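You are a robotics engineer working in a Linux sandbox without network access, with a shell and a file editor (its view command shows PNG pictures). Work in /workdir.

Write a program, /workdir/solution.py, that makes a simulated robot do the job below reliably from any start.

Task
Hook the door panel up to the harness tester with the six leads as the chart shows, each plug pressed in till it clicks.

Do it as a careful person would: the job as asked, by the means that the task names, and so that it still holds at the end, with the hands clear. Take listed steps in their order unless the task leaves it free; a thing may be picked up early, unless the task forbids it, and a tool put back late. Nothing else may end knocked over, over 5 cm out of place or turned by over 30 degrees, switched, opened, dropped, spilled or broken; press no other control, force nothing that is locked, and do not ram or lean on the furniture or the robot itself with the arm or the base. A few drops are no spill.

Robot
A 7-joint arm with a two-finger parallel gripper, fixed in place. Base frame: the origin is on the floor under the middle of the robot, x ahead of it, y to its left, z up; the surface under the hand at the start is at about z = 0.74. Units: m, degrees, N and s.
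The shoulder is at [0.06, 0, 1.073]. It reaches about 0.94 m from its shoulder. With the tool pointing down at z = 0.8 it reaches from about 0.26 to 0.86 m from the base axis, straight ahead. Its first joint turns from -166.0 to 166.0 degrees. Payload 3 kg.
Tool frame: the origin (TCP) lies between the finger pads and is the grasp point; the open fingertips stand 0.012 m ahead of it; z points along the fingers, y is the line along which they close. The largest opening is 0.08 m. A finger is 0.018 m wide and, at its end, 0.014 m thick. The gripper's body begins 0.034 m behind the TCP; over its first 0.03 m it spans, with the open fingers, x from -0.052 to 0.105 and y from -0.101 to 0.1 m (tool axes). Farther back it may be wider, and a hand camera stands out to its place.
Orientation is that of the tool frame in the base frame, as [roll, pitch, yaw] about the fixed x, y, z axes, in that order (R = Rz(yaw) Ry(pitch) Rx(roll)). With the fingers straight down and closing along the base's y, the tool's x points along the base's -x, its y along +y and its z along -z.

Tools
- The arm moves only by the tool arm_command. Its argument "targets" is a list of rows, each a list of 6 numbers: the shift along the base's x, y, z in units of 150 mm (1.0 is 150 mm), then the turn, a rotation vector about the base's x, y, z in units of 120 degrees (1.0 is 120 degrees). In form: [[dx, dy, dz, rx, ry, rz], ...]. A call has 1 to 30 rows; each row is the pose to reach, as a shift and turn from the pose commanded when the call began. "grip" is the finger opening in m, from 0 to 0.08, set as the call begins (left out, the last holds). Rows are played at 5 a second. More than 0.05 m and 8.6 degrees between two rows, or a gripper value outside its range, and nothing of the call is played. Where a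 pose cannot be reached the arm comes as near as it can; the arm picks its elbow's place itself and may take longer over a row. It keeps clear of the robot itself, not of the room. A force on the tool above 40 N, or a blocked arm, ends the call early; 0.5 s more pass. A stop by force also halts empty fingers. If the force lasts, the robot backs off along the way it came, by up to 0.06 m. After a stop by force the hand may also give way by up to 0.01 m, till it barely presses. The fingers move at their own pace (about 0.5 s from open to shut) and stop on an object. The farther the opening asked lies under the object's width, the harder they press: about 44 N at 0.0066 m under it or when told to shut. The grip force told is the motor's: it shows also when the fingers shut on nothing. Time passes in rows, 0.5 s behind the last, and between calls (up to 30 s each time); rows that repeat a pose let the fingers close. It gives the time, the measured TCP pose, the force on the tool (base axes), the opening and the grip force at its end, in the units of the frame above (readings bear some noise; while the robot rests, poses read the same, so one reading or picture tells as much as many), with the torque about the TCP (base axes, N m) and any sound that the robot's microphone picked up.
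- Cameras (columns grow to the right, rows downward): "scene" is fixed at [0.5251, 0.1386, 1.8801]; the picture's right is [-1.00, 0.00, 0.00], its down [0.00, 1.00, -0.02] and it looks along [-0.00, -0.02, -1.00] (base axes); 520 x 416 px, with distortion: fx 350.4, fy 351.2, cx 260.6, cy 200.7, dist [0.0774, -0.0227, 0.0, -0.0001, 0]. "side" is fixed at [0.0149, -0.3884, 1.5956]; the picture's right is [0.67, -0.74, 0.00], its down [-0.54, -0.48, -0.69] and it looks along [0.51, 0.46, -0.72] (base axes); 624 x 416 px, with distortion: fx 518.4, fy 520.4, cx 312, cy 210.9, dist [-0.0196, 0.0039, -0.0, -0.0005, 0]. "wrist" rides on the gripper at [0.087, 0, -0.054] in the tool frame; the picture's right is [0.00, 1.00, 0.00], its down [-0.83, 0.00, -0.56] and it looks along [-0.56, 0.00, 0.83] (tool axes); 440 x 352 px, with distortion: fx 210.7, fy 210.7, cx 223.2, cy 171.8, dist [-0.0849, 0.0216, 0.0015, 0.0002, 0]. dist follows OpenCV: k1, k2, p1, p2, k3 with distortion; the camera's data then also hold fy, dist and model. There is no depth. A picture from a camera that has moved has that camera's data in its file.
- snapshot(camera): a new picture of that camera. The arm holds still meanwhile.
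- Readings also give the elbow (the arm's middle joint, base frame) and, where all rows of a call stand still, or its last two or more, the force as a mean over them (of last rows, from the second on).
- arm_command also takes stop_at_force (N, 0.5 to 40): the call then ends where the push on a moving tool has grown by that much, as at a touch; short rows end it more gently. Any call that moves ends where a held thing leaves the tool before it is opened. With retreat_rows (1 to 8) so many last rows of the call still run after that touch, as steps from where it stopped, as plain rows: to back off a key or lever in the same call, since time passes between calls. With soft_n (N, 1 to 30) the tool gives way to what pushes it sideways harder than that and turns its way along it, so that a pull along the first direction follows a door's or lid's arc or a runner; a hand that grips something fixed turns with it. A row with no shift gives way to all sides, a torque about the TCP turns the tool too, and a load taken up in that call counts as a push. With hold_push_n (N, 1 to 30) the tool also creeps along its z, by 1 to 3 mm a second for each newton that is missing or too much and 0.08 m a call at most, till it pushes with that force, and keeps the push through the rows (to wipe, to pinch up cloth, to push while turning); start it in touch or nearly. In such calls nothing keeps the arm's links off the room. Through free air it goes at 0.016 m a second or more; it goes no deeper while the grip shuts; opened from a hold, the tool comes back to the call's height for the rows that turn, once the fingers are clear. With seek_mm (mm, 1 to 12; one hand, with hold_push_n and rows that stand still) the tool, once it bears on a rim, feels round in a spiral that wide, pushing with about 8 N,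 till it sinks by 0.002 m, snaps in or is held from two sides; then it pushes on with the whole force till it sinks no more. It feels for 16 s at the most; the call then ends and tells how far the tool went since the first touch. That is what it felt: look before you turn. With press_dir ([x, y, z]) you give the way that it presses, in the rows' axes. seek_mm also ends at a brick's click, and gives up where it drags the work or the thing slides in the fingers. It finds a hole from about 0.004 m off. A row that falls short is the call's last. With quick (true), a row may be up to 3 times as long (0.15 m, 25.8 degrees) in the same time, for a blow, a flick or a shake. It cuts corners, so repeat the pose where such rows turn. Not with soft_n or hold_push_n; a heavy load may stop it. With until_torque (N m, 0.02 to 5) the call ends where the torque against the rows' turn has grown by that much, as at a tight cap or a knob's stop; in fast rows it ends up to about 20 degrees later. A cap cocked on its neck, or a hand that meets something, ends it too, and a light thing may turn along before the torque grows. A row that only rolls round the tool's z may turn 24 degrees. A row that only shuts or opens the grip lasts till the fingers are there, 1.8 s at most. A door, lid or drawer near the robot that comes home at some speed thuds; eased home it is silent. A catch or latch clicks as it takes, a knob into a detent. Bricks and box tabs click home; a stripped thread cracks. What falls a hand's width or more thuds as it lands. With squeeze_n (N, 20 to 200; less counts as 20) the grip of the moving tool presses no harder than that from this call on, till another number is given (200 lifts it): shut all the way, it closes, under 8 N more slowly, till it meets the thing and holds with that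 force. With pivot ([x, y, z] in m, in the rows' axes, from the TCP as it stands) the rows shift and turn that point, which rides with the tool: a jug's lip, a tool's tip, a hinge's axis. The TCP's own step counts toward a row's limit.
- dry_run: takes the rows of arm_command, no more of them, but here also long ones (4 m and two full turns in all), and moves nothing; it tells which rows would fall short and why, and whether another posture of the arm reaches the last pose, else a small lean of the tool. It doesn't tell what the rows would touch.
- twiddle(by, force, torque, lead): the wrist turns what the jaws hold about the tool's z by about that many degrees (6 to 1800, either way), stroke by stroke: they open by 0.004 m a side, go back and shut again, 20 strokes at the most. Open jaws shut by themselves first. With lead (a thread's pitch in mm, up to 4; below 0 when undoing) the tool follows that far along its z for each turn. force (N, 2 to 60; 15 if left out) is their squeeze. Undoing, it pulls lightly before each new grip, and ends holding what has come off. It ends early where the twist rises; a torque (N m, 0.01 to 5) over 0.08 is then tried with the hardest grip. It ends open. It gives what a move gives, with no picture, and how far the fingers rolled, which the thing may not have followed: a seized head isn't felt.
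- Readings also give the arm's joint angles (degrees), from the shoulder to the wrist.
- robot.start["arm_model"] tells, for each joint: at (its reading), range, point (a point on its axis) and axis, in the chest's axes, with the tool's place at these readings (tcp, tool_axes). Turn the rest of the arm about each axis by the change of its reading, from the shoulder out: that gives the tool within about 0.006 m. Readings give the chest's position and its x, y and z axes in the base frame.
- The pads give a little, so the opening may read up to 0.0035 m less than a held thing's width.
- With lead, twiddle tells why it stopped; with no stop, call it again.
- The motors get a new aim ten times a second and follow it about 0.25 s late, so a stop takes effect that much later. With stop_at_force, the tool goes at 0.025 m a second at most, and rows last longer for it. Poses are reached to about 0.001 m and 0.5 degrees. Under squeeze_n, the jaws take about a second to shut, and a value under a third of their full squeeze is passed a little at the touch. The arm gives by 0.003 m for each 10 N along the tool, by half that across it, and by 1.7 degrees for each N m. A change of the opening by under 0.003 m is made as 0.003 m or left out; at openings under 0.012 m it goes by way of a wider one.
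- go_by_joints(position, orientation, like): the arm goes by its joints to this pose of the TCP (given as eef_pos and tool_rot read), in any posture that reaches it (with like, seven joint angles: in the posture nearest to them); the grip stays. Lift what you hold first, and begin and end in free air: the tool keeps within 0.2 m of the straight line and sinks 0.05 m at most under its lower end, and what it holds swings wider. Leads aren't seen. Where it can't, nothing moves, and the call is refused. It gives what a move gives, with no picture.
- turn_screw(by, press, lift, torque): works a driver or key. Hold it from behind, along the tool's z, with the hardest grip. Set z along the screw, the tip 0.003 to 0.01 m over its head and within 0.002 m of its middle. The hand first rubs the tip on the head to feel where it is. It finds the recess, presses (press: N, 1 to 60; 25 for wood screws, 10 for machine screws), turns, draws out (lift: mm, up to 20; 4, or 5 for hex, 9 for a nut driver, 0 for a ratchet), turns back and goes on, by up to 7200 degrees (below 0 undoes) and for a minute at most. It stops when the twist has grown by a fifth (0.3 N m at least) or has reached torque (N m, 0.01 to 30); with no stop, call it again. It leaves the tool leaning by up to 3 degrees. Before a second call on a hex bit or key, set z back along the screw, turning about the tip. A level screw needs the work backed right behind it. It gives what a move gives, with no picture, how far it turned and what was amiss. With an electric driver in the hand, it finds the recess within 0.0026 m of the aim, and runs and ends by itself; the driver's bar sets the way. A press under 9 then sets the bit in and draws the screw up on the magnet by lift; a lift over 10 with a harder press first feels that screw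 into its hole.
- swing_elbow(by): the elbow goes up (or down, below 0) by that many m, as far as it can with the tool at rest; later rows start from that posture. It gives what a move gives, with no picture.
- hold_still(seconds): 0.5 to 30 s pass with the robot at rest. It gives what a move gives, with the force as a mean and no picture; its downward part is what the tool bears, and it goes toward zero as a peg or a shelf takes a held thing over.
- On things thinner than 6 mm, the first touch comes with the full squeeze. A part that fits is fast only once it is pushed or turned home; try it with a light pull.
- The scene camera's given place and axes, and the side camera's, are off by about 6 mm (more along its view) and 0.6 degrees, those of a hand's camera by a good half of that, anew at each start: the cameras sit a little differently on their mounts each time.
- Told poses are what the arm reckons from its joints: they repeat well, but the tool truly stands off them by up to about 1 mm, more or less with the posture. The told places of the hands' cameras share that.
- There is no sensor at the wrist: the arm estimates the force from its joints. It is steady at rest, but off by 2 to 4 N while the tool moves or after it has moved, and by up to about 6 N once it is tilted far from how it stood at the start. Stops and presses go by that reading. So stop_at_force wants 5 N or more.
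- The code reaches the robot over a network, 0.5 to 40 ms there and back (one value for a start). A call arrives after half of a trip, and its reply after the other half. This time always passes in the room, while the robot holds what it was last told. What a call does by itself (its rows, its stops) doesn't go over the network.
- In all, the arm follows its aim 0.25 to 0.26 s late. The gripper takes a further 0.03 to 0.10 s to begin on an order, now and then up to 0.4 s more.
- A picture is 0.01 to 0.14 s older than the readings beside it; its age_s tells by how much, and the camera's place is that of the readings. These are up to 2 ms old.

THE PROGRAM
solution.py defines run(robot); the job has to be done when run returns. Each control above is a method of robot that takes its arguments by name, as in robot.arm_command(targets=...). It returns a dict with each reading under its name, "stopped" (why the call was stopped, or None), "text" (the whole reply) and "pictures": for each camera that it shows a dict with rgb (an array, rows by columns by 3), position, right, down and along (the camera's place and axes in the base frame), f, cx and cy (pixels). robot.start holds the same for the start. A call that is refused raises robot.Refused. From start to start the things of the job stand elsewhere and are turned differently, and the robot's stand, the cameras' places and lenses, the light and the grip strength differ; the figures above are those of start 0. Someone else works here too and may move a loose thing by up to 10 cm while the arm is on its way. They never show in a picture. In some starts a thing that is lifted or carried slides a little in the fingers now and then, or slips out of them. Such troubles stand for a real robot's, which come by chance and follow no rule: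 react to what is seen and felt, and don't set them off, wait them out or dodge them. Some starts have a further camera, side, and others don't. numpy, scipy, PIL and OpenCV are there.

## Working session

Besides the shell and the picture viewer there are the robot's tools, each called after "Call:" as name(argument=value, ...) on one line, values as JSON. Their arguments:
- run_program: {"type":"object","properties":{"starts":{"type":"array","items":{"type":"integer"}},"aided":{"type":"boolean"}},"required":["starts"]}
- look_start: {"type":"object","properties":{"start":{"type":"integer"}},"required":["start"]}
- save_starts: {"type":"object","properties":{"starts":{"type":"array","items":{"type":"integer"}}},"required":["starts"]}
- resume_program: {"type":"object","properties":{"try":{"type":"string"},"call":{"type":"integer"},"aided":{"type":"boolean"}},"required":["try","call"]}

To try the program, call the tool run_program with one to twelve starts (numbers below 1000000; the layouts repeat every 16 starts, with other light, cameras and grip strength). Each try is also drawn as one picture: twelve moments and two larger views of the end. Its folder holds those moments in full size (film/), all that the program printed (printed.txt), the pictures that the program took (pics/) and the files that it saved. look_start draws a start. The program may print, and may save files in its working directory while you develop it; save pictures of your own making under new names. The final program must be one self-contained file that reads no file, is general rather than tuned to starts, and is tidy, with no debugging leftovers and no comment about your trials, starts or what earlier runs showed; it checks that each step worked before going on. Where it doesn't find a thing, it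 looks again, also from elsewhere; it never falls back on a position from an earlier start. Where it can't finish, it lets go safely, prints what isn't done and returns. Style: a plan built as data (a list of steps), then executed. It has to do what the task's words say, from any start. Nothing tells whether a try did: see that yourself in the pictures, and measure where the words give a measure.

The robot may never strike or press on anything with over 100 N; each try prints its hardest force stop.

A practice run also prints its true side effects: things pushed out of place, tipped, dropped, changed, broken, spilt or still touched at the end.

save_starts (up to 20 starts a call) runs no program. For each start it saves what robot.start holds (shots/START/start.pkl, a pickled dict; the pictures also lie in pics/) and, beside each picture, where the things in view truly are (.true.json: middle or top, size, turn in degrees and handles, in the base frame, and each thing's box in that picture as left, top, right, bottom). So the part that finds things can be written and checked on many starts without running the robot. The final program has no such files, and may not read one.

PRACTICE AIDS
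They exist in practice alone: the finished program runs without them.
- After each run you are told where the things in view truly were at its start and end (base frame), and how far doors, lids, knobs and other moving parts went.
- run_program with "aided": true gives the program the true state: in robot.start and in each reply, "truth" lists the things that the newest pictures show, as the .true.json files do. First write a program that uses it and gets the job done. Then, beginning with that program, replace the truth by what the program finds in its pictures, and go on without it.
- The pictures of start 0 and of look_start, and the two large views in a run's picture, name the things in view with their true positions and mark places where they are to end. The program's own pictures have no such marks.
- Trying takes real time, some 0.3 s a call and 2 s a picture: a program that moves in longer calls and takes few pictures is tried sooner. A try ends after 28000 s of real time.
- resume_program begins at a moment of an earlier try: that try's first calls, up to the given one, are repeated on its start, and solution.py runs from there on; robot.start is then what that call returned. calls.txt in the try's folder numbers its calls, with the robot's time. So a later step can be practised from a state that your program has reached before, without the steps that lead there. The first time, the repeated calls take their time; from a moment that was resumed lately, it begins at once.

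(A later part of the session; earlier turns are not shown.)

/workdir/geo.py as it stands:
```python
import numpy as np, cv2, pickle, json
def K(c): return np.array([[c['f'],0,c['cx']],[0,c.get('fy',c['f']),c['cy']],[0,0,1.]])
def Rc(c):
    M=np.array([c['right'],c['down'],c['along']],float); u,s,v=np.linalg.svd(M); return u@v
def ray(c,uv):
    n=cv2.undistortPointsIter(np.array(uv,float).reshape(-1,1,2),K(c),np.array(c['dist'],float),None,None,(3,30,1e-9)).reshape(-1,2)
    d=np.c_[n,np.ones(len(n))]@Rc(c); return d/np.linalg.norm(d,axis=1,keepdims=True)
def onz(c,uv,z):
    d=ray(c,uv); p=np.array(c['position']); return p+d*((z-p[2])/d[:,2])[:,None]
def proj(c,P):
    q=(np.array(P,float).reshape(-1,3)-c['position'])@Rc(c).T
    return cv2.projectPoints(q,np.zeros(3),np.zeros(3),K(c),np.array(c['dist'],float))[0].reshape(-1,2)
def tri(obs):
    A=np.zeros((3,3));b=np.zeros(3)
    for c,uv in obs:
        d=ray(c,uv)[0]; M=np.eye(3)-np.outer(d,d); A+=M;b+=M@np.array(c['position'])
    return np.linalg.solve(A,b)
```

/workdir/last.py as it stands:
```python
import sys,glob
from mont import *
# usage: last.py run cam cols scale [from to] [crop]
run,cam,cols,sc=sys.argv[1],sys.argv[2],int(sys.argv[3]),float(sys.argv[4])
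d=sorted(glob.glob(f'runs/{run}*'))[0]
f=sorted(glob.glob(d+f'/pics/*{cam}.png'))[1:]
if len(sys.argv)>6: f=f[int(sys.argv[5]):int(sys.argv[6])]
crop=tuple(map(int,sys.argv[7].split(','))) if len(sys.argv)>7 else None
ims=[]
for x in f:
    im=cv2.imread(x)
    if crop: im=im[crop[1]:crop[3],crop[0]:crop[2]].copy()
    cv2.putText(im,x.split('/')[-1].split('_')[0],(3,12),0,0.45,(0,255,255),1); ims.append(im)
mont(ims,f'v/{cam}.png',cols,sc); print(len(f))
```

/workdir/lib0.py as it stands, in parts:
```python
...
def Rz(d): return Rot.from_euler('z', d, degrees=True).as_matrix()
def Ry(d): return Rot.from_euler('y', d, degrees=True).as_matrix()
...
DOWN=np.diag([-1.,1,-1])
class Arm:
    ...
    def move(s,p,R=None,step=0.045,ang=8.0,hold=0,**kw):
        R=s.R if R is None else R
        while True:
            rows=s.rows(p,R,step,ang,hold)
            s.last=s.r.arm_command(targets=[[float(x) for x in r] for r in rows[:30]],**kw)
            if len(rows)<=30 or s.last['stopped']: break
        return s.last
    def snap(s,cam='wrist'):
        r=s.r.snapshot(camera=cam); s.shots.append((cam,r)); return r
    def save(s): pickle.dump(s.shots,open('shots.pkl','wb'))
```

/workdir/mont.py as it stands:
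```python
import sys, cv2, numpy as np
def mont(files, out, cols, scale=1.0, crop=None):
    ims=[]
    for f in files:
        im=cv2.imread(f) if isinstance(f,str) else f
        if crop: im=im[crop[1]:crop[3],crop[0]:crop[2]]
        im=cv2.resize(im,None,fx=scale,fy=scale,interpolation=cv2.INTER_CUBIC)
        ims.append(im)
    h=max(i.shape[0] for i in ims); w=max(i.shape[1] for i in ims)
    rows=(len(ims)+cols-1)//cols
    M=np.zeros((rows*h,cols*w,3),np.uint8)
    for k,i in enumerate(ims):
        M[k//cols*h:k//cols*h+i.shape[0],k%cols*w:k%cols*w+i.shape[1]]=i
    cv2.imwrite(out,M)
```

View /workdir/v/a.png

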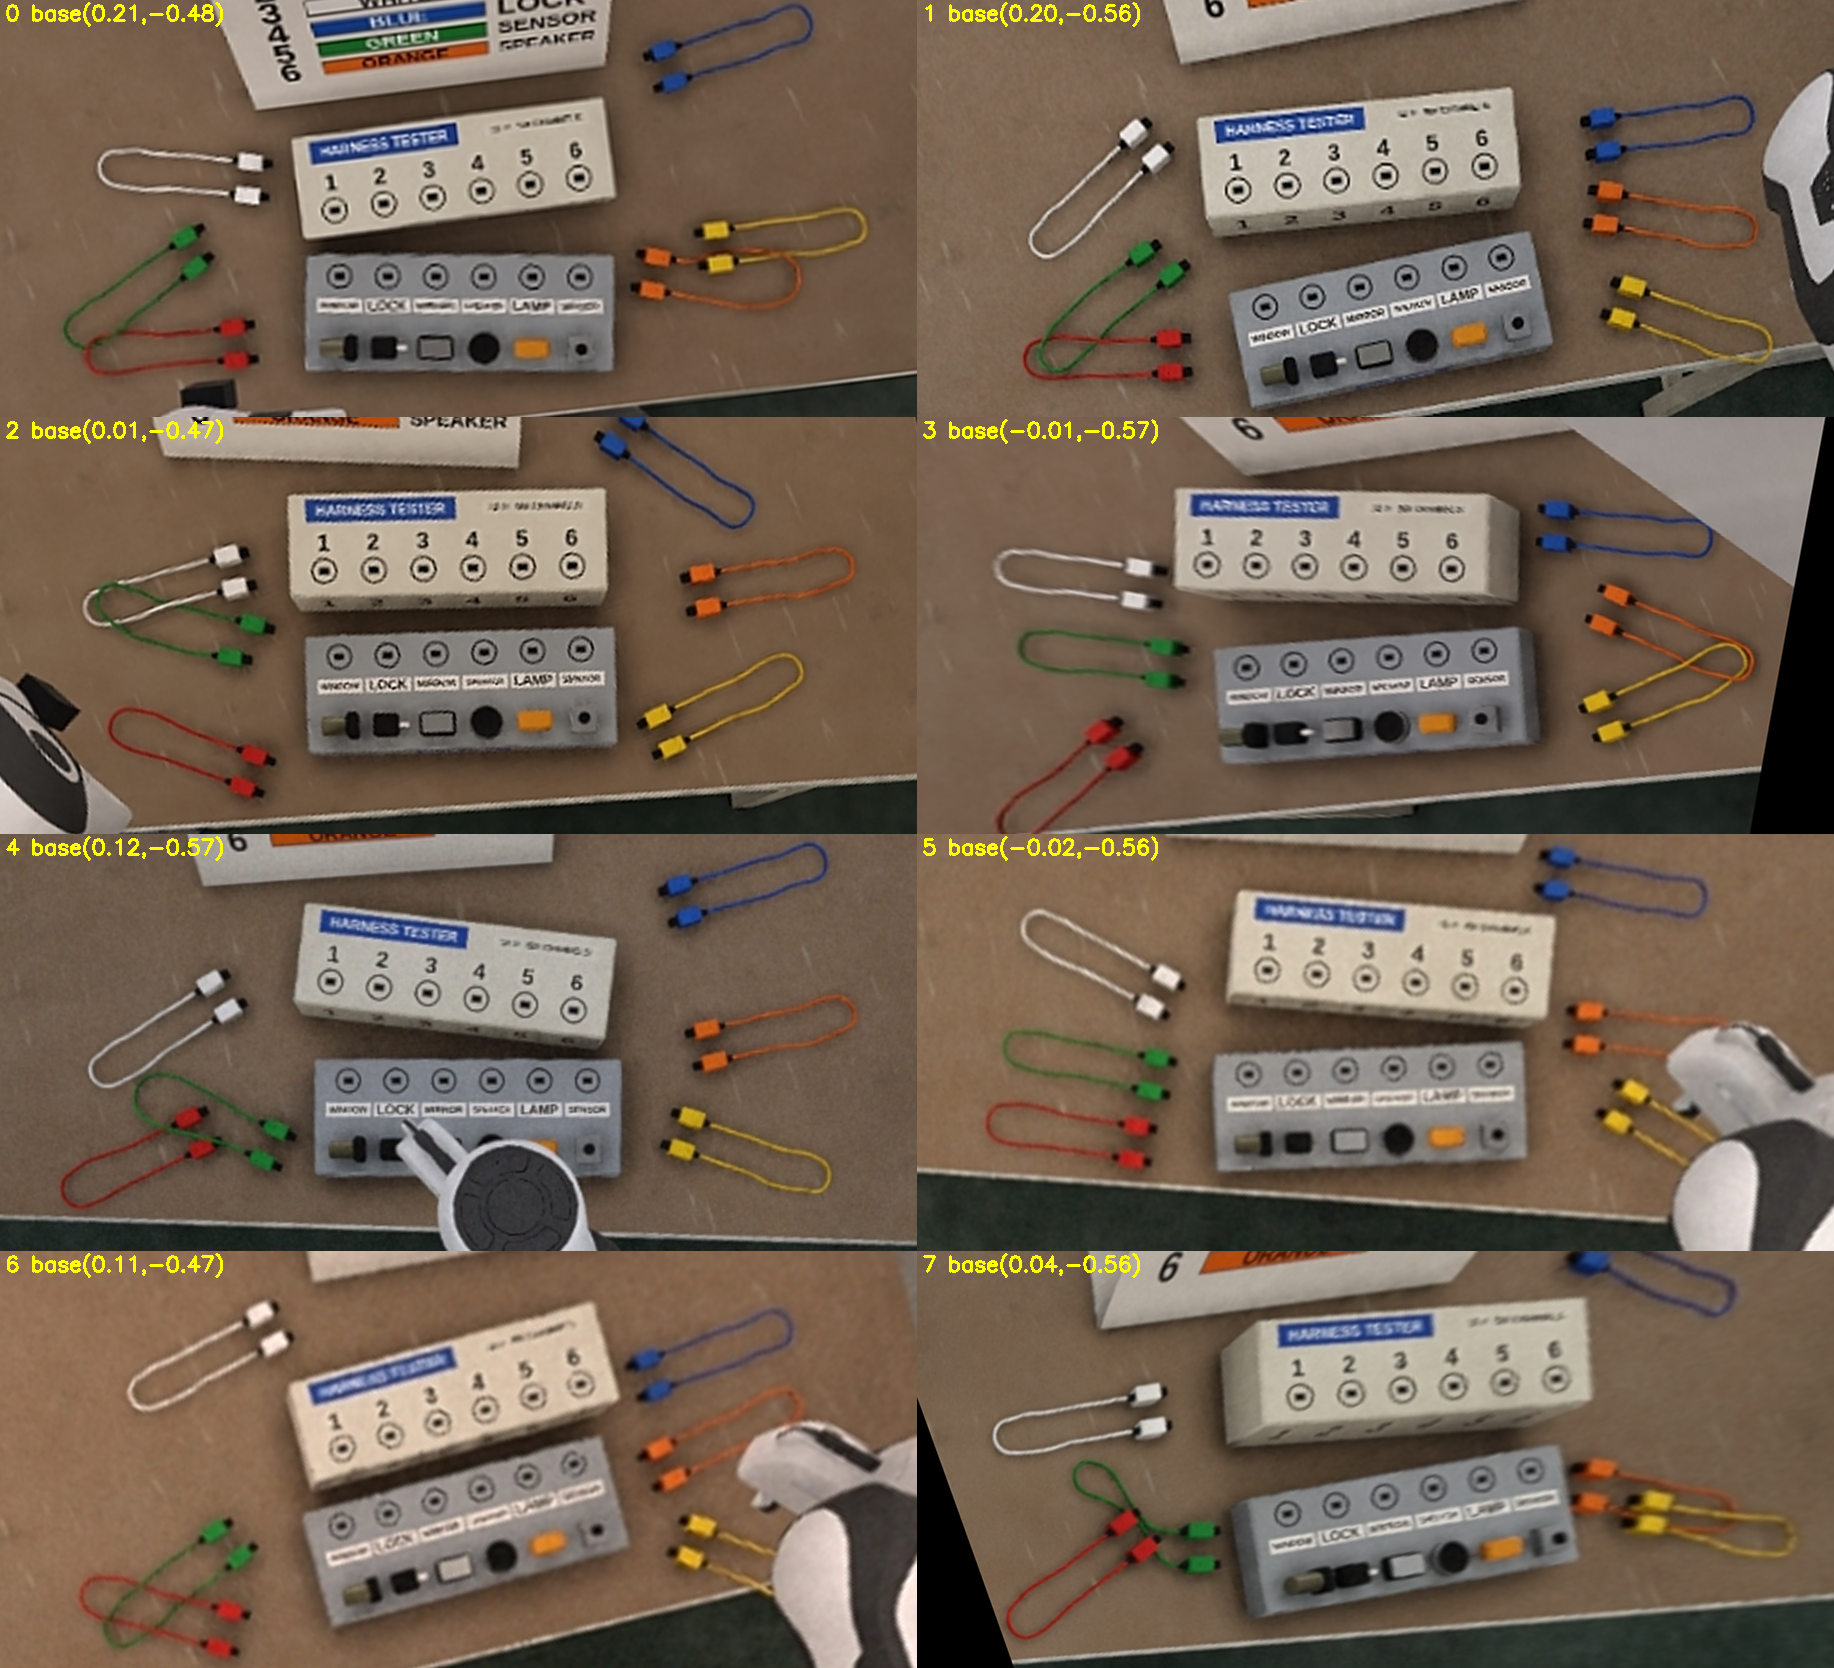

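```bash
cd /workdir; cat lib0.py > solution.py; cat >> solution.py <<'E'
def run(robot):
    a=Arm(robot)
    def show(n):
        r=a.last; print(n,r['eef_pos'],r['tool_rot'],r['contact_force'],r['opening'],r['finger_force'],(r['stopped'] or '')[:60],[l for l in r['text'].split('\n') if 'sound' in l or 'click' in l])
    def inhand(n):
        r=a.snap('wrist'); T=r['truth']; T=T['things'] if isinstance(T,dict) else T
        T=[t for t in T if 'plug' in t['name']]
        t=min(T,key=lambda t:np.linalg.norm(t['centre']-a.p))
        print('   ',n,'in hand',(a.R.T@(t['centre']-a.p)*1000).round(1),t.get('tilt'),t.get('yaw')); return t
    yaw=78
    R0=Rz(yaw)@DOWN
    G=np.array([0.603+0.001,0.382+0.003,0.754])
    a.move(G+[0,0,0.15],R0,grip=0.03)
    a.move(G+[0,0,0.03],R0,hold=1)
    a.move(G,R0,step=0.02,hold=2); show('down'); 
    a.move(G,R0,hold=4,grip=0.0,squeeze_n=20); show('grip'); inhand('')
    a.move(G+[0,0,0.1],R0,step=0.02)
    yaw=91; wall=0.3175
    def pose(tilt,gam,gap):
        R=Rz(yaw)@Ry(-tilt)@DOWN
        g=np.radians(gam); ax=np.array([0,-np.cos(g),-np.sin(g)]); up=np.array([0,-np.sin(g),np.cos(g)])
        tip=np.array([0.635,wall+gap,0.8-0.004])
        piv=tip-0.0035*up-0.023*ax
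        return piv-R@[0,0,0.005],R
    p,R=pose(28,28,0.008)
    a.move(p+[0,0,0.04],R,step=0.02,ang=5); a.move(p,R,step=0.02,hold=2); show('before'); inhand('')
    a.move(pose(28,28,-0.004)[0],R,step=0.002,stop_at_force=5); show('touch'); inhand('')
    wall+=a.p[1]-pose(28,28,0)[0][1]; print(wall)
    for tilt,gam in [(28,38),(24,48),(18,58),(10,68),(0,78)]:
        p,R=pose(tilt,gam,-0.0015)
        a.move(p,R,step=0.002,ang=2,hold=1); show('piv %d %d'%(tilt,gam)); inhand('')
    a.move(a.p+[0,0.006,0],R);a.move(a.p+[0,0,0.04],R,hold=2); show('off'); t=inhand('')
    a.snap('side')
    off=a.R.T@(t['centre']-a.p); ph=t['tilt']
    R=Rz(1)@Ry(-ph)@DOWN
    S=np.array([0.5757,0.168,0.8])
    a.move(S+[0,0,0.06]-R@off,R,step=0.02,ang=5,hold=2); inhand('over')
    a.move(S+[0,0,0.025]-R@off,R,step=0.02,ang=5,hold=2,squeeze_n=200); show('hover'); t=inhand('hover'); print(t)
    a.last=robot.arm_command(targets=[[0]*6]*5,hold_push_n=25,seek_mm=4,press_dir=[0,0,-1]); show('seek'); print(a.last['text']); print(inhand(''))
    a.move(a.p,None,grip=0.028,hold=3); show('open')
    a.move(a.p+[-0.02,0,0.03],None,step=0.01); 
    a.move(a.p+[-0.05,0,0.15],None,step=0.02); inhand(''); a.move([0.35,0.0,1.0],None,hold=10)
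    a.snap('side'); a.snap('scene')
    a.save()
E
```

```text
(no output)
```

Call:
run_program(starts=[0], aided=true)

```text
start 0: the program ran to its end; ended at 41 s after 38 calls; force stops 0; side effects: none; picture: runs/007_start0/film.png
truly, at the start (base frame, m): red lead middle [0.434, 0.527, 0.745]; red plug middle [0.411, 0.418, 0.747], turned 69.0 degrees; red plug middle [0.451, 0.417, 0.747], turned -1.0 degrees; green lead middle [0.494, 0.555, 0.744]; green plug middle [0.529, 0.455, 0.747], turned -42.0 degrees; green plug middle [0.566, 0.462, 0.747], turned 117.0 degrees; white lead middle [0.645, 0.486, 0.743]; white plug middle [0.603, 0.382, 0.747], turned -175.0 degrees; white plug middle [0.642, 0.374, 0.747], turned -60.0 degrees; yellow lead middle [0.483, -0.266, 0.743]; yellow plug middle [0.46, -0.156, 0.747], turned 95.0 degrees; yellow plug middle [0.5, -0.155, 0.747], turned -156.0 degrees; orange lead middle [0.439, -0.184, 0.744]; orange plug middle [0.439, -0.072, 0.747], turned 70.0 degrees; orange plug middle [0.478, -0.083, 0.747], turned 105.0 degrees; blue lead middle [0.723, -0.231, 0.743]
truly, at the end (base frame, m): red lead middle [0.434, 0.527, 0.745]; red plug middle [0.411, 0.418, 0.747], turned 69.0 degrees; red plug middle [0.451, 0.417, 0.747], turned -1.0 degrees; green lead middle [0.494, 0.555, 0.744]; green plug middle [0.529, 0.455, 0.747], turned -42.0 degrees; green plug middle [0.566, 0.462, 0.747], turned 117.0 degrees; white lead middle [0.658, 0.228, 0.848]; white plug middle [0.575, 0.168, 0.811], turned -179.0 degrees; white plug middle [0.657, 0.342, 0.754], turned -124.0 degrees; yellow lead middle [0.483, -0.266, 0.743]; yellow plug middle [0.46, -0.156, 0.747], turned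 95.0 degrees; yellow plug middle [0.5, -0.155, 0.747], turned -156.0 degrees; orange lead middle [0.439, -0.184, 0.744]; orange plug middle [0.439, -0.072, 0.747], turned 70.0 degrees; orange plug middle [0.478, -0.083, 0.747], turned 105.0 degrees; blue lead middle [0.723, -0.231, 0.743]
9 6.6] 90 -112.0
before [0.6348, 0.3448, 0.8083] [179.8, 27.7, -89.2] [0.3, 2.6, 0.0] 0.0176 17.6  []
     in hand [3.7 0.8 7.4] 62 -89.0
touch [0.6341, 0.3394, 0.8077] [179.8, 27.8, -89.1] [0.3, 3.7, -0.7] 0.0176 17.0 stopped in row 6: the force on the tool changed by as much a []
     in hand [3.  1.1 7.1] 62 -89.0
0.31979605519445875
piv 28 38 [0.6349, 0.3391, 0.8115] [-179.9, 28.5, -88.7] [-0.7, 8.6, -1.6] 0.0176 17.7  []
     in hand [2.8 0.9 7. ] 61 -89.0
piv 24 48 [0.6345, 0.3367, 0.8158] [180.0, 23.8, -89.0] [-0.7, 12.8, -1.3] 0.0176 17.6  []
     in hand [1.4 1.5 9. ] 55 -89.0
piv 18 58 [0.6349, 0.3315, 0.82] [-179.9, 18.4, -89.0] [-1.9, 11.4, 1.5] 0.0176 17.5  []
     in hand [-1.4  0.8 10. ] 42 -89.0
piv 10 68 [0.6352, 0.3286, 0.8215] [-179.8, 10.1, -88.8] [-0.6, 9.7, 0.6] 0.0177 17.3  []
     in hand [-4.7  1.1 10.5] 36 -89.0
piv 0 78 [0.6359, 0.3259, 0.8229] [180.0, -0.1, -89.1] [-1.1, 8.5, 2.0] 0.0177 17.8  []
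     in hand [-7.1  0.8  9.9] 30 -89.0
off [0.6368, 0.3287, 0.8612] [180.0, -0.1, -88.8] [0.4, 0.3, 0.2] 0.0177 17.7  []
     in hand [-7.3  0.6 10.2] 29 -89.0
    over in hand [-6.3  0.2  9.8] 1 -178.0
hover [0.5646, 0.167, 0.83] [179.7, 28.9, -179.4] [0.5, 0.9, 1.2] 0.0175 43.9  []
    hover in hand [-5.8  0.9  8.9] 0 -179.0
{'name': 'white plug', 'centre': [0.574, 0.168, 0.825], 'size': [0.015, 0.018, 0.039], 'yaw': -179.0, 'tilt': 0, 'foot_top_z': [0.805, 0.845]}
seek [0.5649, 0.1676, 0.8159] [179.9, 30.6, -179.3] [-2.9, 0.7, 4.0] 0.0174 44.1 stopped in row 5: it sank and bears again, or is held from t []
clock: 34.6
eef_pos: [0.5649, 0.1676, 0.8159]
tool_rot: [179.9, 30.6, -179.3]
contact_force: [-2.9, 0.7, 4.0]
mean force: [-0.08, 0.13, 10.44]
torque: [-0.06, 0.03, 0.08]
opening: 0.0174
finger_force: 44.1
joint angles: [41.8, 28.3, -15.8, 143.8, 20.5, -19.7, 7.9]
elbow: [0.2389, 0.1301, 1.3131]
joints allow a turn about the tool's z of: [160.0, -310.0]
the tool went since the first touch: [-0.0004, 0.0004, -0.0059]
chest position: [0.0001, 0.0002, 1.0729]
chest axes: [[1.0, 0.0, 0.0], [0.0, 1.0, 0.0], [0.0, 0.0, 1.0]]
stopped in row 5: it sank and bears again, or is held from two sides; the commanded pose is now the measured one
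     in hand [-6.2  0.3  9.4] 1 -179.0
{'name': 'white plug', 'centre': [0.575, 0.168, 0.811], 'size': [0.015, 0.018, 0.039], 'yaw': -179.0, 'tilt': 1, 'foot_top_z': [0.791, 0.831]}
open [0.5649, 0.1676, 0.8159] [179.9, 30.6, -179.3] [0.1, 0.7, 0.6] 0.0284 0.1  []
     in hand [ 24.7  -1.6 200.1] 1 -179.0
```

```bash
cd /workdir; cat runs/007*/printed.txt | head -30; python3 last.py 007 wrist 5 1.2 0 15 70,100,370,352;  python3 last.py 007 side 2 2 0 12 50,50,450,330
```

```text
down [0.604, 0.3845, 0.7546] [-179.9, 0.4, -102.1] [-0.3, 1.1, 0.8] 0.03 0.0  []
grip [0.6037, 0.3855, 0.7546] [-180.0, -0.1, -102.0] [0.1, 0.8, 2.4] 0.0176 17.4  []
     in hand [3.8 0.9 6.6] 90 -112.0
before [0.6348, 0.3448, 0.8083] [179.8, 27.7, -89.2] [0.3, 2.6, 0.0] 0.0176 17.6  []
     in hand [3.7 0.8 7.4] 62 -89.0
touch [0.6341, 0.3394, 0.8077] [179.8, 27.8, -89.1] [0.3, 3.7, -0.7] 0.0176 17.0 stopped in row 6: the force on the tool changed by as much a []
     in hand [3.  1.1 7.1] 62 -89.0
0.31979605519445875
piv 28 38 [0.6349, 0.3391, 0.8115] [-179.9, 28.5, -88.7] [-0.7, 8.6, -1.6] 0.0176 17.7  []
     in hand [2.8 0.9 7. ] 61 -89.0
piv 24 48 [0.6345, 0.3367, 0.8158] [180.0, 23.8, -89.0] [-0.7, 12.8, -1.3] 0.0176 17.6  []
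     in hand [1.4 1.5 9. ] 55 -89.0
piv 18 58 [0.6349, 0.3315, 0.82] [-179.9, 18.4, -89.0] [-1.9, 11.4, 1.5] 0.0176 17.5  []
     in hand [-1.4  0.8 10. ] 42 -89.0
piv 10 68 [0.6352, 0.3286, 0.8215] [-179.8, 10.1, -88.8] [-0.6, 9.7, 0.6] 0.0177 17.3  []
     in hand [-4.7  1.1 10.5] 36 -89.0
piv 0 78 [0.6359, 0.3259, 0.8229] [180.0, -0.1, -89.1] [-1.1, 8.5, 2.0] 0.0177 17.8  []
     in hand [-7.1  0.8  9.9] 30 -89.0
off [0.6368, 0.3287, 0.8612] [180.0, -0.1, -88.8] [0.4, 0.3, 0.2] 0.0177 17.7  []
     in hand [-7.3  0.6 10.2] 29 -89.0
    over in hand [-6.3  0.2  9.8] 1 -178.0
hover [0.5646, 0.167, 0.83] [179.7, 28.9, -179.4] [0.5, 0.9, 1.2] 0.0175 43.9  []
    hover in hand [-5.8  0.9  8.9] 0 -179.0
{'name': 'white plug', 'centre': [0.574, 0.168, 0.825], 'size': [0.015, 0.018, 0.039], 'yaw': -179.0, 'tilt': 0, 'foot_top_z': [0.805, 0.845]}
seek [0.5649, 0.1676, 0.8159] [179.9, 30.6, -179.3] [-2.9, 0.7, 4.0] 0.0174 44.1 stopped in row 5: it sank and bears again, or is held from t []
clock: 34.6
eef_pos: [0.5649, 0.1676, 0.8159]
tool_rot: [179.9, 30.6, -179.3]
contact_force: [-2.9, 0.7, 4.0]
mean force: [-0.08, 0.13, 10.44]
13
2
```

View /workdir/v/wrist.png

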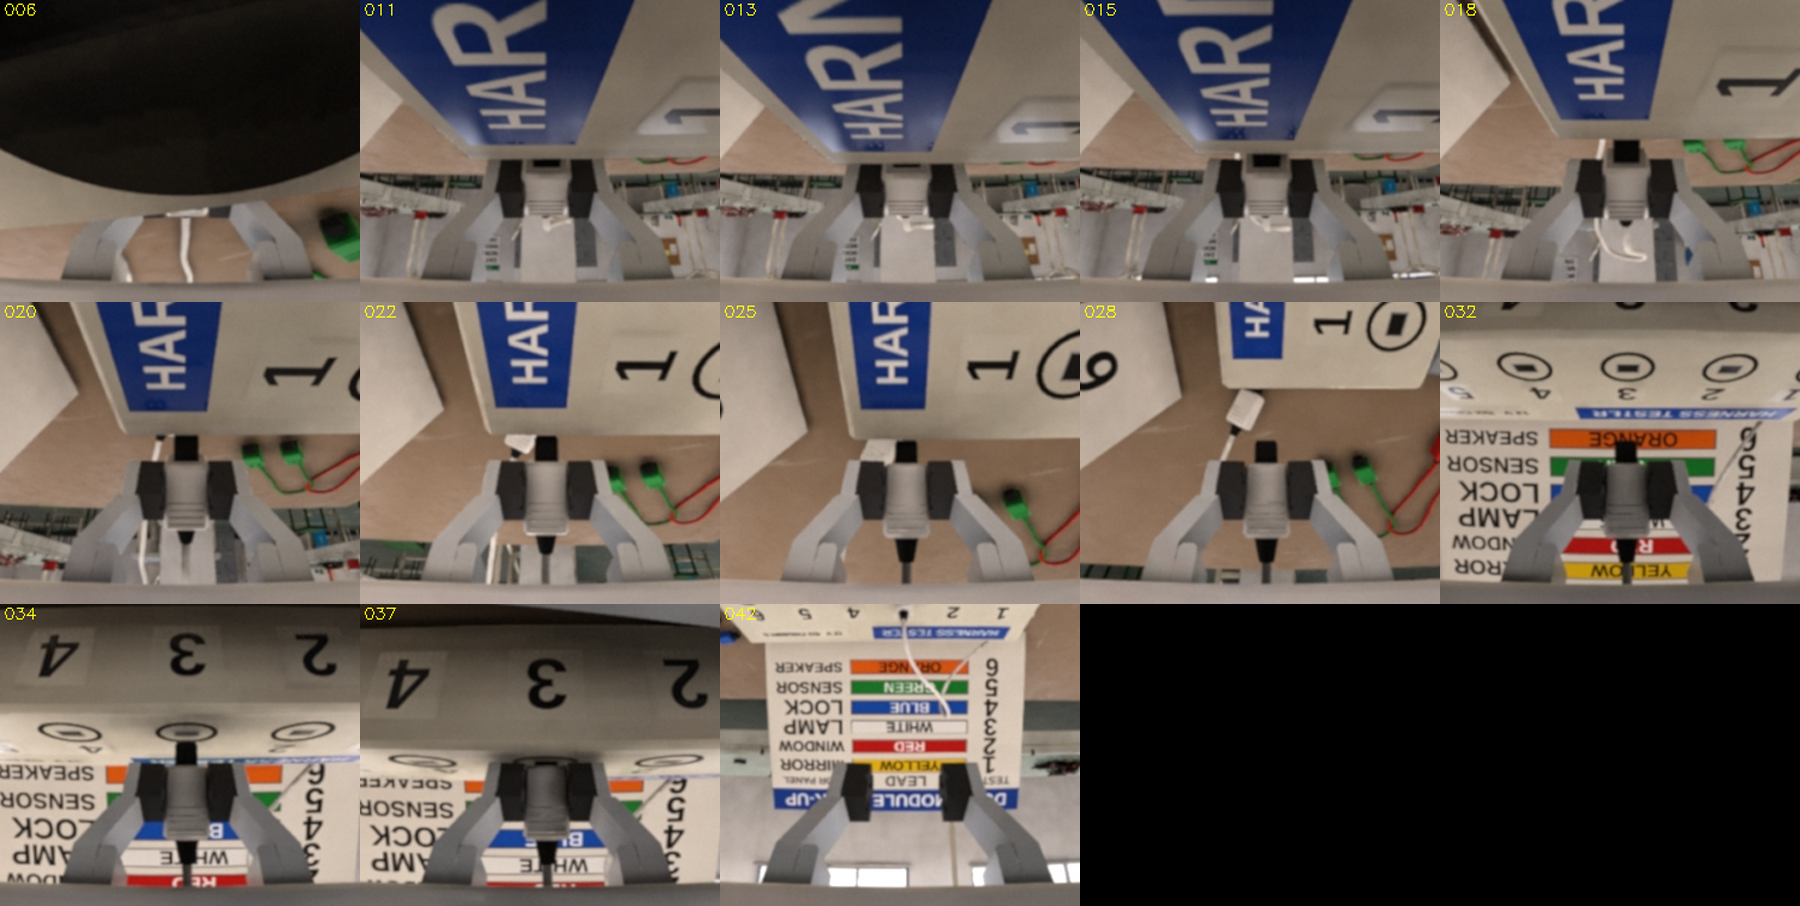

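View /workdir/v/side.png

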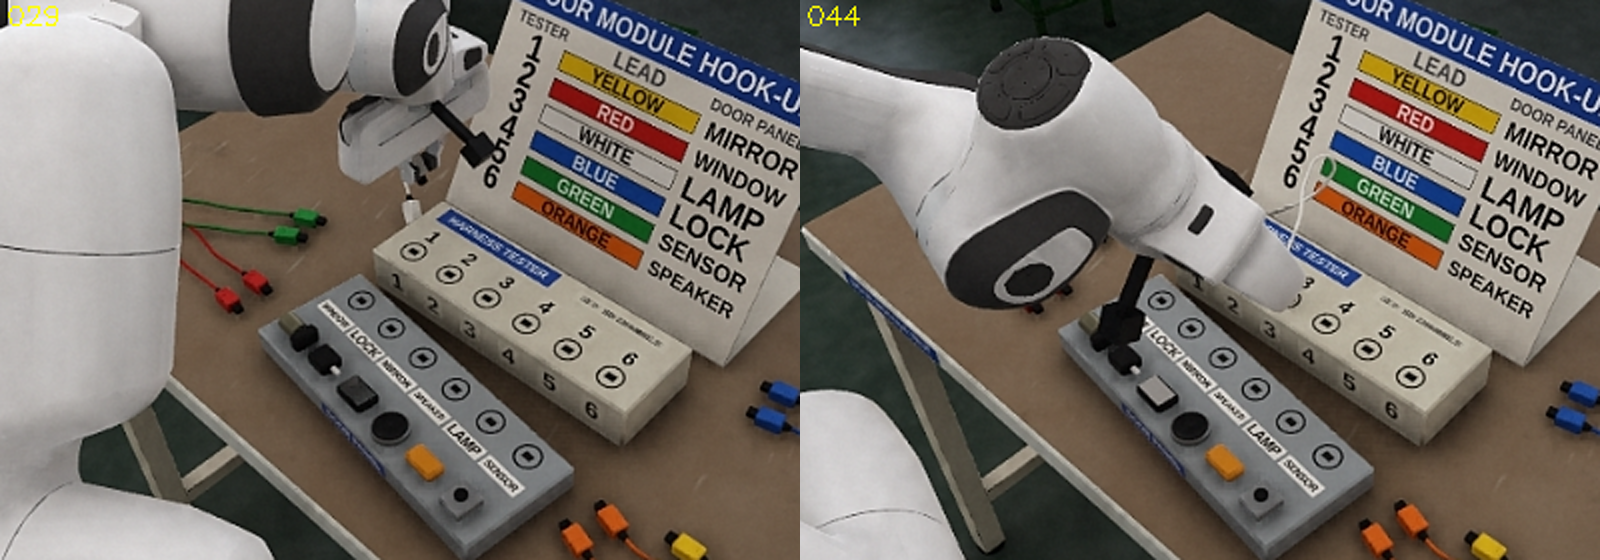

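```bash
cd /workdir; tail -12 runs/007*/calls.txt; cat lib0.py > solution.py; cat >> solution.py <<'E'
def run(robot):
    a=Arm(robot)
    def show(n):
        r=a.last; print(n,r['eef_pos'],r['tool_rot'],r['contact_force'],r.get('mean force'),r['opening'],r['finger_force'],(r['stopped'] or '')[:60],[l for l in r['text'].split('\n') if 'sound' in l or 'click' in l or 'hear' in l],len(r.keys()))
    def inhand(n):
        r=a.snap('wrist'); T=r['truth']; T=T['things'] if isinstance(T,dict) else T
        T=[t for t in T if 'plug' in t['name']]
        t=min(T,key=lambda t:np.linalg.norm(t['centre']-a.p))
        print('   ',n,'in hand',(a.R.T@(t['centre']-a.p)*1000).round(1),t); return t
    R=Rz(1)@Ry(-10)@DOWN
    a.move(a.p,None,grip=0.028,hold=3); show('open')
    a.move([0.573,0.168,0.820],R,step=0.004,ang=4,hold=2); show('re'); inhand('')
    a.move(a.p,None,grip=0.0,hold=6); show('shut'); inhand('')
    p=a.p
    for k in range(1,12):
        a.move(a.p*[1,1,0]+[0,0,p[2]-0.001*k],R,hold=3); show('press'); 
        if a.last['stopped']: break
    print(a.last['text']); inhand('')
    a.move(a.p+[0,0,0.02],None,step=0.002,stop_at_force=8); show('pull'); inhand('')
    a.move(a.p,None,grip=0.028,hold=3); show('open')
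    a.move(a.p+[-0.02,0,0.03],None,step=0.01); inhand('')
E
```

```text
27 28.0 s snapshot
28 29.3 s arm_command
29 29.3 s snapshot
30 34.6 s arm_command
31 34.6 s snapshot
32 36.1 s arm_command
33 37.5 s arm_command
34 39.6 s arm_command
35 39.6 s snapshot
36 41.1 s arm_command
37 41.1 s snapshot
38 41.1 s snapshot
```

Call:
resume_program(try="007_start0", call=30, aided=true)

```text
start 0: the program ran to its end; ended at 53 s after 18 calls; force stops 1, the hardest at 43 N; side effects: none; picture: runs/008_start0/film.png
truly, at the start (base frame, m): red lead middle [0.434, 0.527, 0.745]; red plug middle [0.411, 0.418, 0.747], turned 69.0 degrees; red plug middle [0.451, 0.417, 0.747], turned -1.0 degrees; green lead middle [0.494, 0.555, 0.744]; green plug middle [0.529, 0.455, 0.747], turned -42.0 degrees; green plug middle [0.566, 0.462, 0.747], turned 117.0 degrees; white lead middle [0.645, 0.486, 0.743]; white plug middle [0.603, 0.382, 0.747], turned -175.0 degrees; white plug middle [0.642, 0.374, 0.747], turned -60.0 degrees; yellow lead middle [0.483, -0.266, 0.743]; yellow plug middle [0.46, -0.156, 0.747], turned 95.0 degrees; yellow plug middle [0.5, -0.155, 0.747], turned -156.0 degrees; orange lead middle [0.439, -0.184, 0.744]; orange plug middle [0.439, -0.072, 0.747], turned 70.0 degrees; orange plug middle [0.478, -0.083, 0.747], turned 105.0 degrees; blue lead middle [0.723, -0.231, 0.743]
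truly, at the end (base frame, m): red lead middle [0.434, 0.527, 0.745]; red plug middle [0.411, 0.418, 0.747], turned 69.0 degrees; red plug middle [0.451, 0.417, 0.747], turned -1.0 degrees; green lead middle [0.494, 0.555, 0.744]; green plug middle [0.529, 0.455, 0.747], turned -42.0 degrees; green plug middle [0.566, 0.462, 0.747], turned 117.0 degrees; white lead middle [0.664, 0.208, 0.807]; white plug middle [0.576, 0.168, 0.809], turned -179.0 degrees; white plug middle [0.668, 0.34, 0.749], turned -179.0 degrees; yellow lead middle [0.483, -0.266, 0.743]; yellow plug middle [0.46, -0.156, 0.747], turned 95.0 degrees; yellow plug middle [0.5, -0.155, 0.747], turned -156.0 degrees; orange lead middle [0.439, -0.184, 0.744]; orange plug middle [0.439, -0.072, 0.747], turned 70.0 degrees; orange plug middle [0.478, -0.083, 0.747], turned 105.0 degrees; blue lead middle [0.723, -0.231, 0.743]
.831]}
shut [0.5731, 0.1682, 0.8197] [-179.8, 10.0, -179.0] [-0.2, 0.4, -0.2] [-0.06, 0.52, -0.14] 0.018 43.7  [] 17
     in hand [-1.3 -0.2  9.1] {'name': 'white plug', 'centre': [0.576, 0.168, 0.811], 'size': [0.015, 0.018, 0.039], 'yaw': -179.0, 'tilt': 2, 'foot_top_z': [0.791, 0.831]}
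press [0.5731, 0.168, 0.8197] [179.7, 10.1, -179.1] [-0.2, 0.1, 2.4] [-0.57, 0.31, 1.79] 0.018 44.2  [] 17
press [0.5731, 0.1682, 0.8197] [-179.8, 10.2, -179.0] [-1.0, -1.5, 7.4] [-0.91, -0.72, 6.9] 0.018 44.0  [] 17
press [0.5729, 0.1678, 0.8181] [179.7, 9.9, -179.1] [-2.1, 0.8, 9.4] [-2.53, -0.19, 10.5] 0.018 44.1  ['heard: snap'] 18
press [0.5728, 0.1679, 0.8176] [180.0, 10.1, -179.1] [-3.7, -0.9, 14.6] [-3.46, -0.56, 14.09] 0.018 44.0  [] 17
press [0.5728, 0.1679, 0.8176] [179.9, 10.3, -179.1] [-6.4, -1.0, 21.1] [-6.39, -1.28, 21.26] 0.018 43.8  [] 17
press [0.573, 0.1679, 0.8174] [179.9, 10.1, -179.1] [-9.7, -2.4, 29.8] [-9.97, -2.43, 29.94] 0.018 44.3  [] 17
press [0.573, 0.1679, 0.8174] [179.9, 10.0, -179.1] [-2.3, 1.3, 2.4] None 0.018 44.1 stopped in row 2: the force on the tool passed its limit at  [] 18
clock: 49.3
eef_pos: [0.573, 0.1679, 0.8174]
tool_rot: [179.9, 10.0, -179.1]
contact_force: [-2.3, 1.3, 2.4]
torque: [-0.13, 0.06, 0.12]
opening: 0.018
finger_force: 44.1
joint angles: [40.7, 24.5, -19.2, 134.7, 17.9, 13.3, 5.8]
elbow: [0.2312, 0.111, 1.3281]
joints allow a turn about the tool's z of: [150.0, -270.0]
chest position: [-0.0, -0.0001, 1.0732]
chest axes: [[1.0, 0.0, 0.0], [0.0, 1.0, 0.0], [0.0, 0.0, 1.0]]
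stops so far: 1, the hardest at 43 N
stopped in row 2: the force on the tool passed its limit at 43 N (the readings are from after the stop); the commanded pose is now the measured one
     in hand [-1.5  0.   8.8] {'name': 'white plug', 'centre': [0.576, 0.168, 0.809], 'size': [0.015, 0.018, 0.039], 'yaw': -179.0, 'tilt': 2, 'foot_top_z': [0.789, 0.829]}
pull [0.573, 0.1679, 0.8175] [179.9, 9.9, -179.1] [-2.9, 0.9, -0.3] None 0.018 43.9 stopped in row 4: the force on the tool changed by as much a [] 18
     in hand [-1.5  0.   8.9] {'name': 'white plug', 'centre': [0.576, 0.168, 0.809], 'size': [0.015, 0.018, 0.039], 'yaw': -179.0, 'tilt': 2, 'foot_top_z': [0.789, 0.829]}
open [0.5741, 0.168, 0.8178] [179.9, 9.9, -179.1] [0.2, 0.4, 0.2] [-0.28, 0.58, -0.18] 0.028 0.0  [] 18
     in hand [-16.1  -0.7  41.4] {'name': 'white plug', 'centre': [0.576, 0.168, 0.809], 'size': [0.015, 0.018, 0.039], 'yaw': -179.0, 'tilt': 2, 'foot_top_z': [0.789, 0.829]}
```

```bash
cd /workdir; cat runs/008*/printed.txt | head -50
```

```text
open [0.565, 0.1676, 0.8158] [179.9, 30.6, -179.3] [-0.1, 0.7, 0.5] [-0.12, 0.75, 0.69] 0.0284 0.0  [] 17
re [0.5732, 0.1683, 0.8198] [-179.8, 10.0, -179.0] [0.2, 0.9, 0.0] [0.03, 0.73, -0.1] 0.0284 0.1  [] 17
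     in hand [-1.2 -0.3  9.2] {'name': 'white plug', 'centre': [0.576, 0.168, 0.811], 'size': [0.015, 0.018, 0.039], 'yaw': -179.0, 'tilt': 2, 'foot_top_z': [0.791, 0.831]}
shut [0.5731, 0.1682, 0.8197] [-179.8, 10.0, -179.0] [-0.2, 0.4, -0.2] [-0.06, 0.52, -0.14] 0.018 43.7  [] 17
     in hand [-1.3 -0.2  9.1] {'name': 'white plug', 'centre': [0.576, 0.168, 0.811], 'size': [0.015, 0.018, 0.039], 'yaw': -179.0, 'tilt': 2, 'foot_top_z': [0.791, 0.831]}
press [0.5731, 0.168, 0.8197] [179.7, 10.1, -179.1] [-0.2, 0.1, 2.4] [-0.57, 0.31, 1.79] 0.018 44.2  [] 17
press [0.5731, 0.1682, 0.8197] [-179.8, 10.2, -179.0] [-1.0, -1.5, 7.4] [-0.91, -0.72, 6.9] 0.018 44.0  [] 17
press [0.5729, 0.1678, 0.8181] [179.7, 9.9, -179.1] [-2.1, 0.8, 9.4] [-2.53, -0.19, 10.5] 0.018 44.1  ['heard: snap'] 18
press [0.5728, 0.1679, 0.8176] [180.0, 10.1, -179.1] [-3.7, -0.9, 14.6] [-3.46, -0.56, 14.09] 0.018 44.0  [] 17
press [0.5728, 0.1679, 0.8176] [179.9, 10.3, -179.1] [-6.4, -1.0, 21.1] [-6.39, -1.28, 21.26] 0.018 43.8  [] 17
press [0.573, 0.1679, 0.8174] [179.9, 10.1, -179.1] [-9.7, -2.4, 29.8] [-9.97, -2.43, 29.94] 0.018 44.3  [] 17
press [0.573, 0.1679, 0.8174] [179.9, 10.0, -179.1] [-2.3, 1.3, 2.4] None 0.018 44.1 stopped in row 2: the force on the tool passed its limit at  [] 18
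clock: 49.3
eef_pos: [0.573, 0.1679, 0.8174]
tool_rot: [179.9, 10.0, -179.1]
contact_force: [-2.3, 1.3, 2.4]
torque: [-0.13, 0.06, 0.12]
opening: 0.018
finger_force: 44.1
joint angles: [40.7, 24.5, -19.2, 134.7, 17.9, 13.3, 5.8]
elbow: [0.2312, 0.111, 1.3281]
joints allow a turn about the tool's z of: [150.0, -270.0]
chest position: [-0.0, -0.0001, 1.0732]
chest axes: [[1.0, 0.0, 0.0], [0.0, 1.0, 0.0], [0.0, 0.0, 1.0]]
stops so far: 1, the hardest at 43 N
stopped in row 2: the force on the tool passed its limit at 43 N (the readings are from after the stop); the commanded pose is now the measured one
     in hand [-1.5  0.   8.8] {'name': 'white plug', 'centre': [0.576, 0.168, 0.809], 'size': [0.015, 0.018, 0.039], 'yaw': -179.0, 'tilt': 2, 'foot_top_z': [0.789, 0.829]}
pull [0.573, 0.1679, 0.8175] [179.9, 9.9, -179.1] [-2.9, 0.9, -0.3] None 0.018 43.9 stopped in row 4: the force on the tool changed by as much a [] 18
     in hand [-1.5  0.   8.9] {'name': 'white plug', 'centre': [0.576, 0.168, 0.809], 'size': [0.015, 0.018, 0.039], 'yaw': -179.0, 'tilt': 2, 'foot_top_z': [0.789, 0.829]}
open [0.5741, 0.168, 0.8178] [179.9, 9.9, -179.1] [0.2, 0.4, 0.2] [-0.28, 0.58, -0.18] 0.028 0.0  [] 18
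     in hand [-16.1  -0.7  41.4] {'name': 'white plug', 'centre': [0.576, 0.168, 0.809], 'size': [0.015, 0.018, 0.039], 'yaw': -179.0, 'tilt': 2, 'foot_top_z': [0.789, 0.829]}
```

```bash
cd /workdir; cat >> geo.py <<'E'
def ortho(c,o,ex,ey,xr,yr,res):
    X,Y=np.meshgrid(np.arange(xr[0],xr[1],res),np.arange(yr[1],yr[0],-res))
    P=np.array(o)+X[...,None]*np.array(ex)+Y[...,None]*np.array(ey)
    uv=proj(c,P).reshape(*X.shape,2).astype(np.float32)
    return cv2.remap(c['rgb'][...,::-1],uv[...,0],uv[...,1],cv2.INTER_CUBIC)
def grid(im,xr,yr,res,step):
    im=im.copy()
    for x in np.arange(np.ceil(xr[0]/step)*step,xr[1],step):
        u=int(round((x-xr[0])/res)); cv2.line(im,(u,0),(u,12),(0,255,255),1); cv2.putText(im,'%d'%round(x*1000),(u-8,24),0,0.35,(0,255,255),1)
    for y in np.arange(np.ceil(yr[0]/step)*step,yr[1],step):
        v=int(round((yr[1]-y)/res)); cv2.line(im,(0,v),(12,v),(0,255,255),1); cv2.putText(im,'%d'%round(y*1000),(14,v+4),0,0.35,(0,255,255),1)
    return im
E
python3 - <<'E'
from geo import *
from mont import mont
S=[r['pictures']['wrist'] for c,r in pickle.load(open('runs/002_start0/shots.pkl','rb'))]
xr,yr=(-0.2,0.2),(-0.05,0.1)
T1,T6=np.array([0.5738,0.279,0.8]),np.array([0.5784,0.0024,0.8]); u=(T6-T1)/np.linalg.norm(T6-T1); n=np.array([-u[1],u[0],0])
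a=grid(ortho(S[1],(T1+T6)/2,u,n,xr,yr,0.00025),xr,yr,0.00025,0.01)
P6,P1=np.array([0.466,0.011,0.774]),np.array([0.499,0.2855,0.774]); u2=(P6-P1)/np.linalg.norm(P6-P1); n2=np.array([-u2[1],u2[0],0])
yr=(-0.12,0.04)
b=grid(ortho(S[0],(P1+P6)/2,u2,n2,xr,yr,0.00025),xr,yr,0.00025,0.01)
xr,yr=(-0.04,0.04),(-0.02,0.02)
c=grid(ortho(S[2],[0.5767,0.1129,0.8],u,n,xr,yr,0.0001),xr,yr,0.0001,0.005)
d=grid(ortho(S[3],[0.479,0.121,0.774],u2,n2,xr,yr,0.0001),xr,yr,0.0001,0.005)
cv2.imwrite('v/a.png',np.vstack([a[:,:1600],b[:,:1600],np.hstack([c,d])[:,:1600]]))
E
```

```text
(no output)
```

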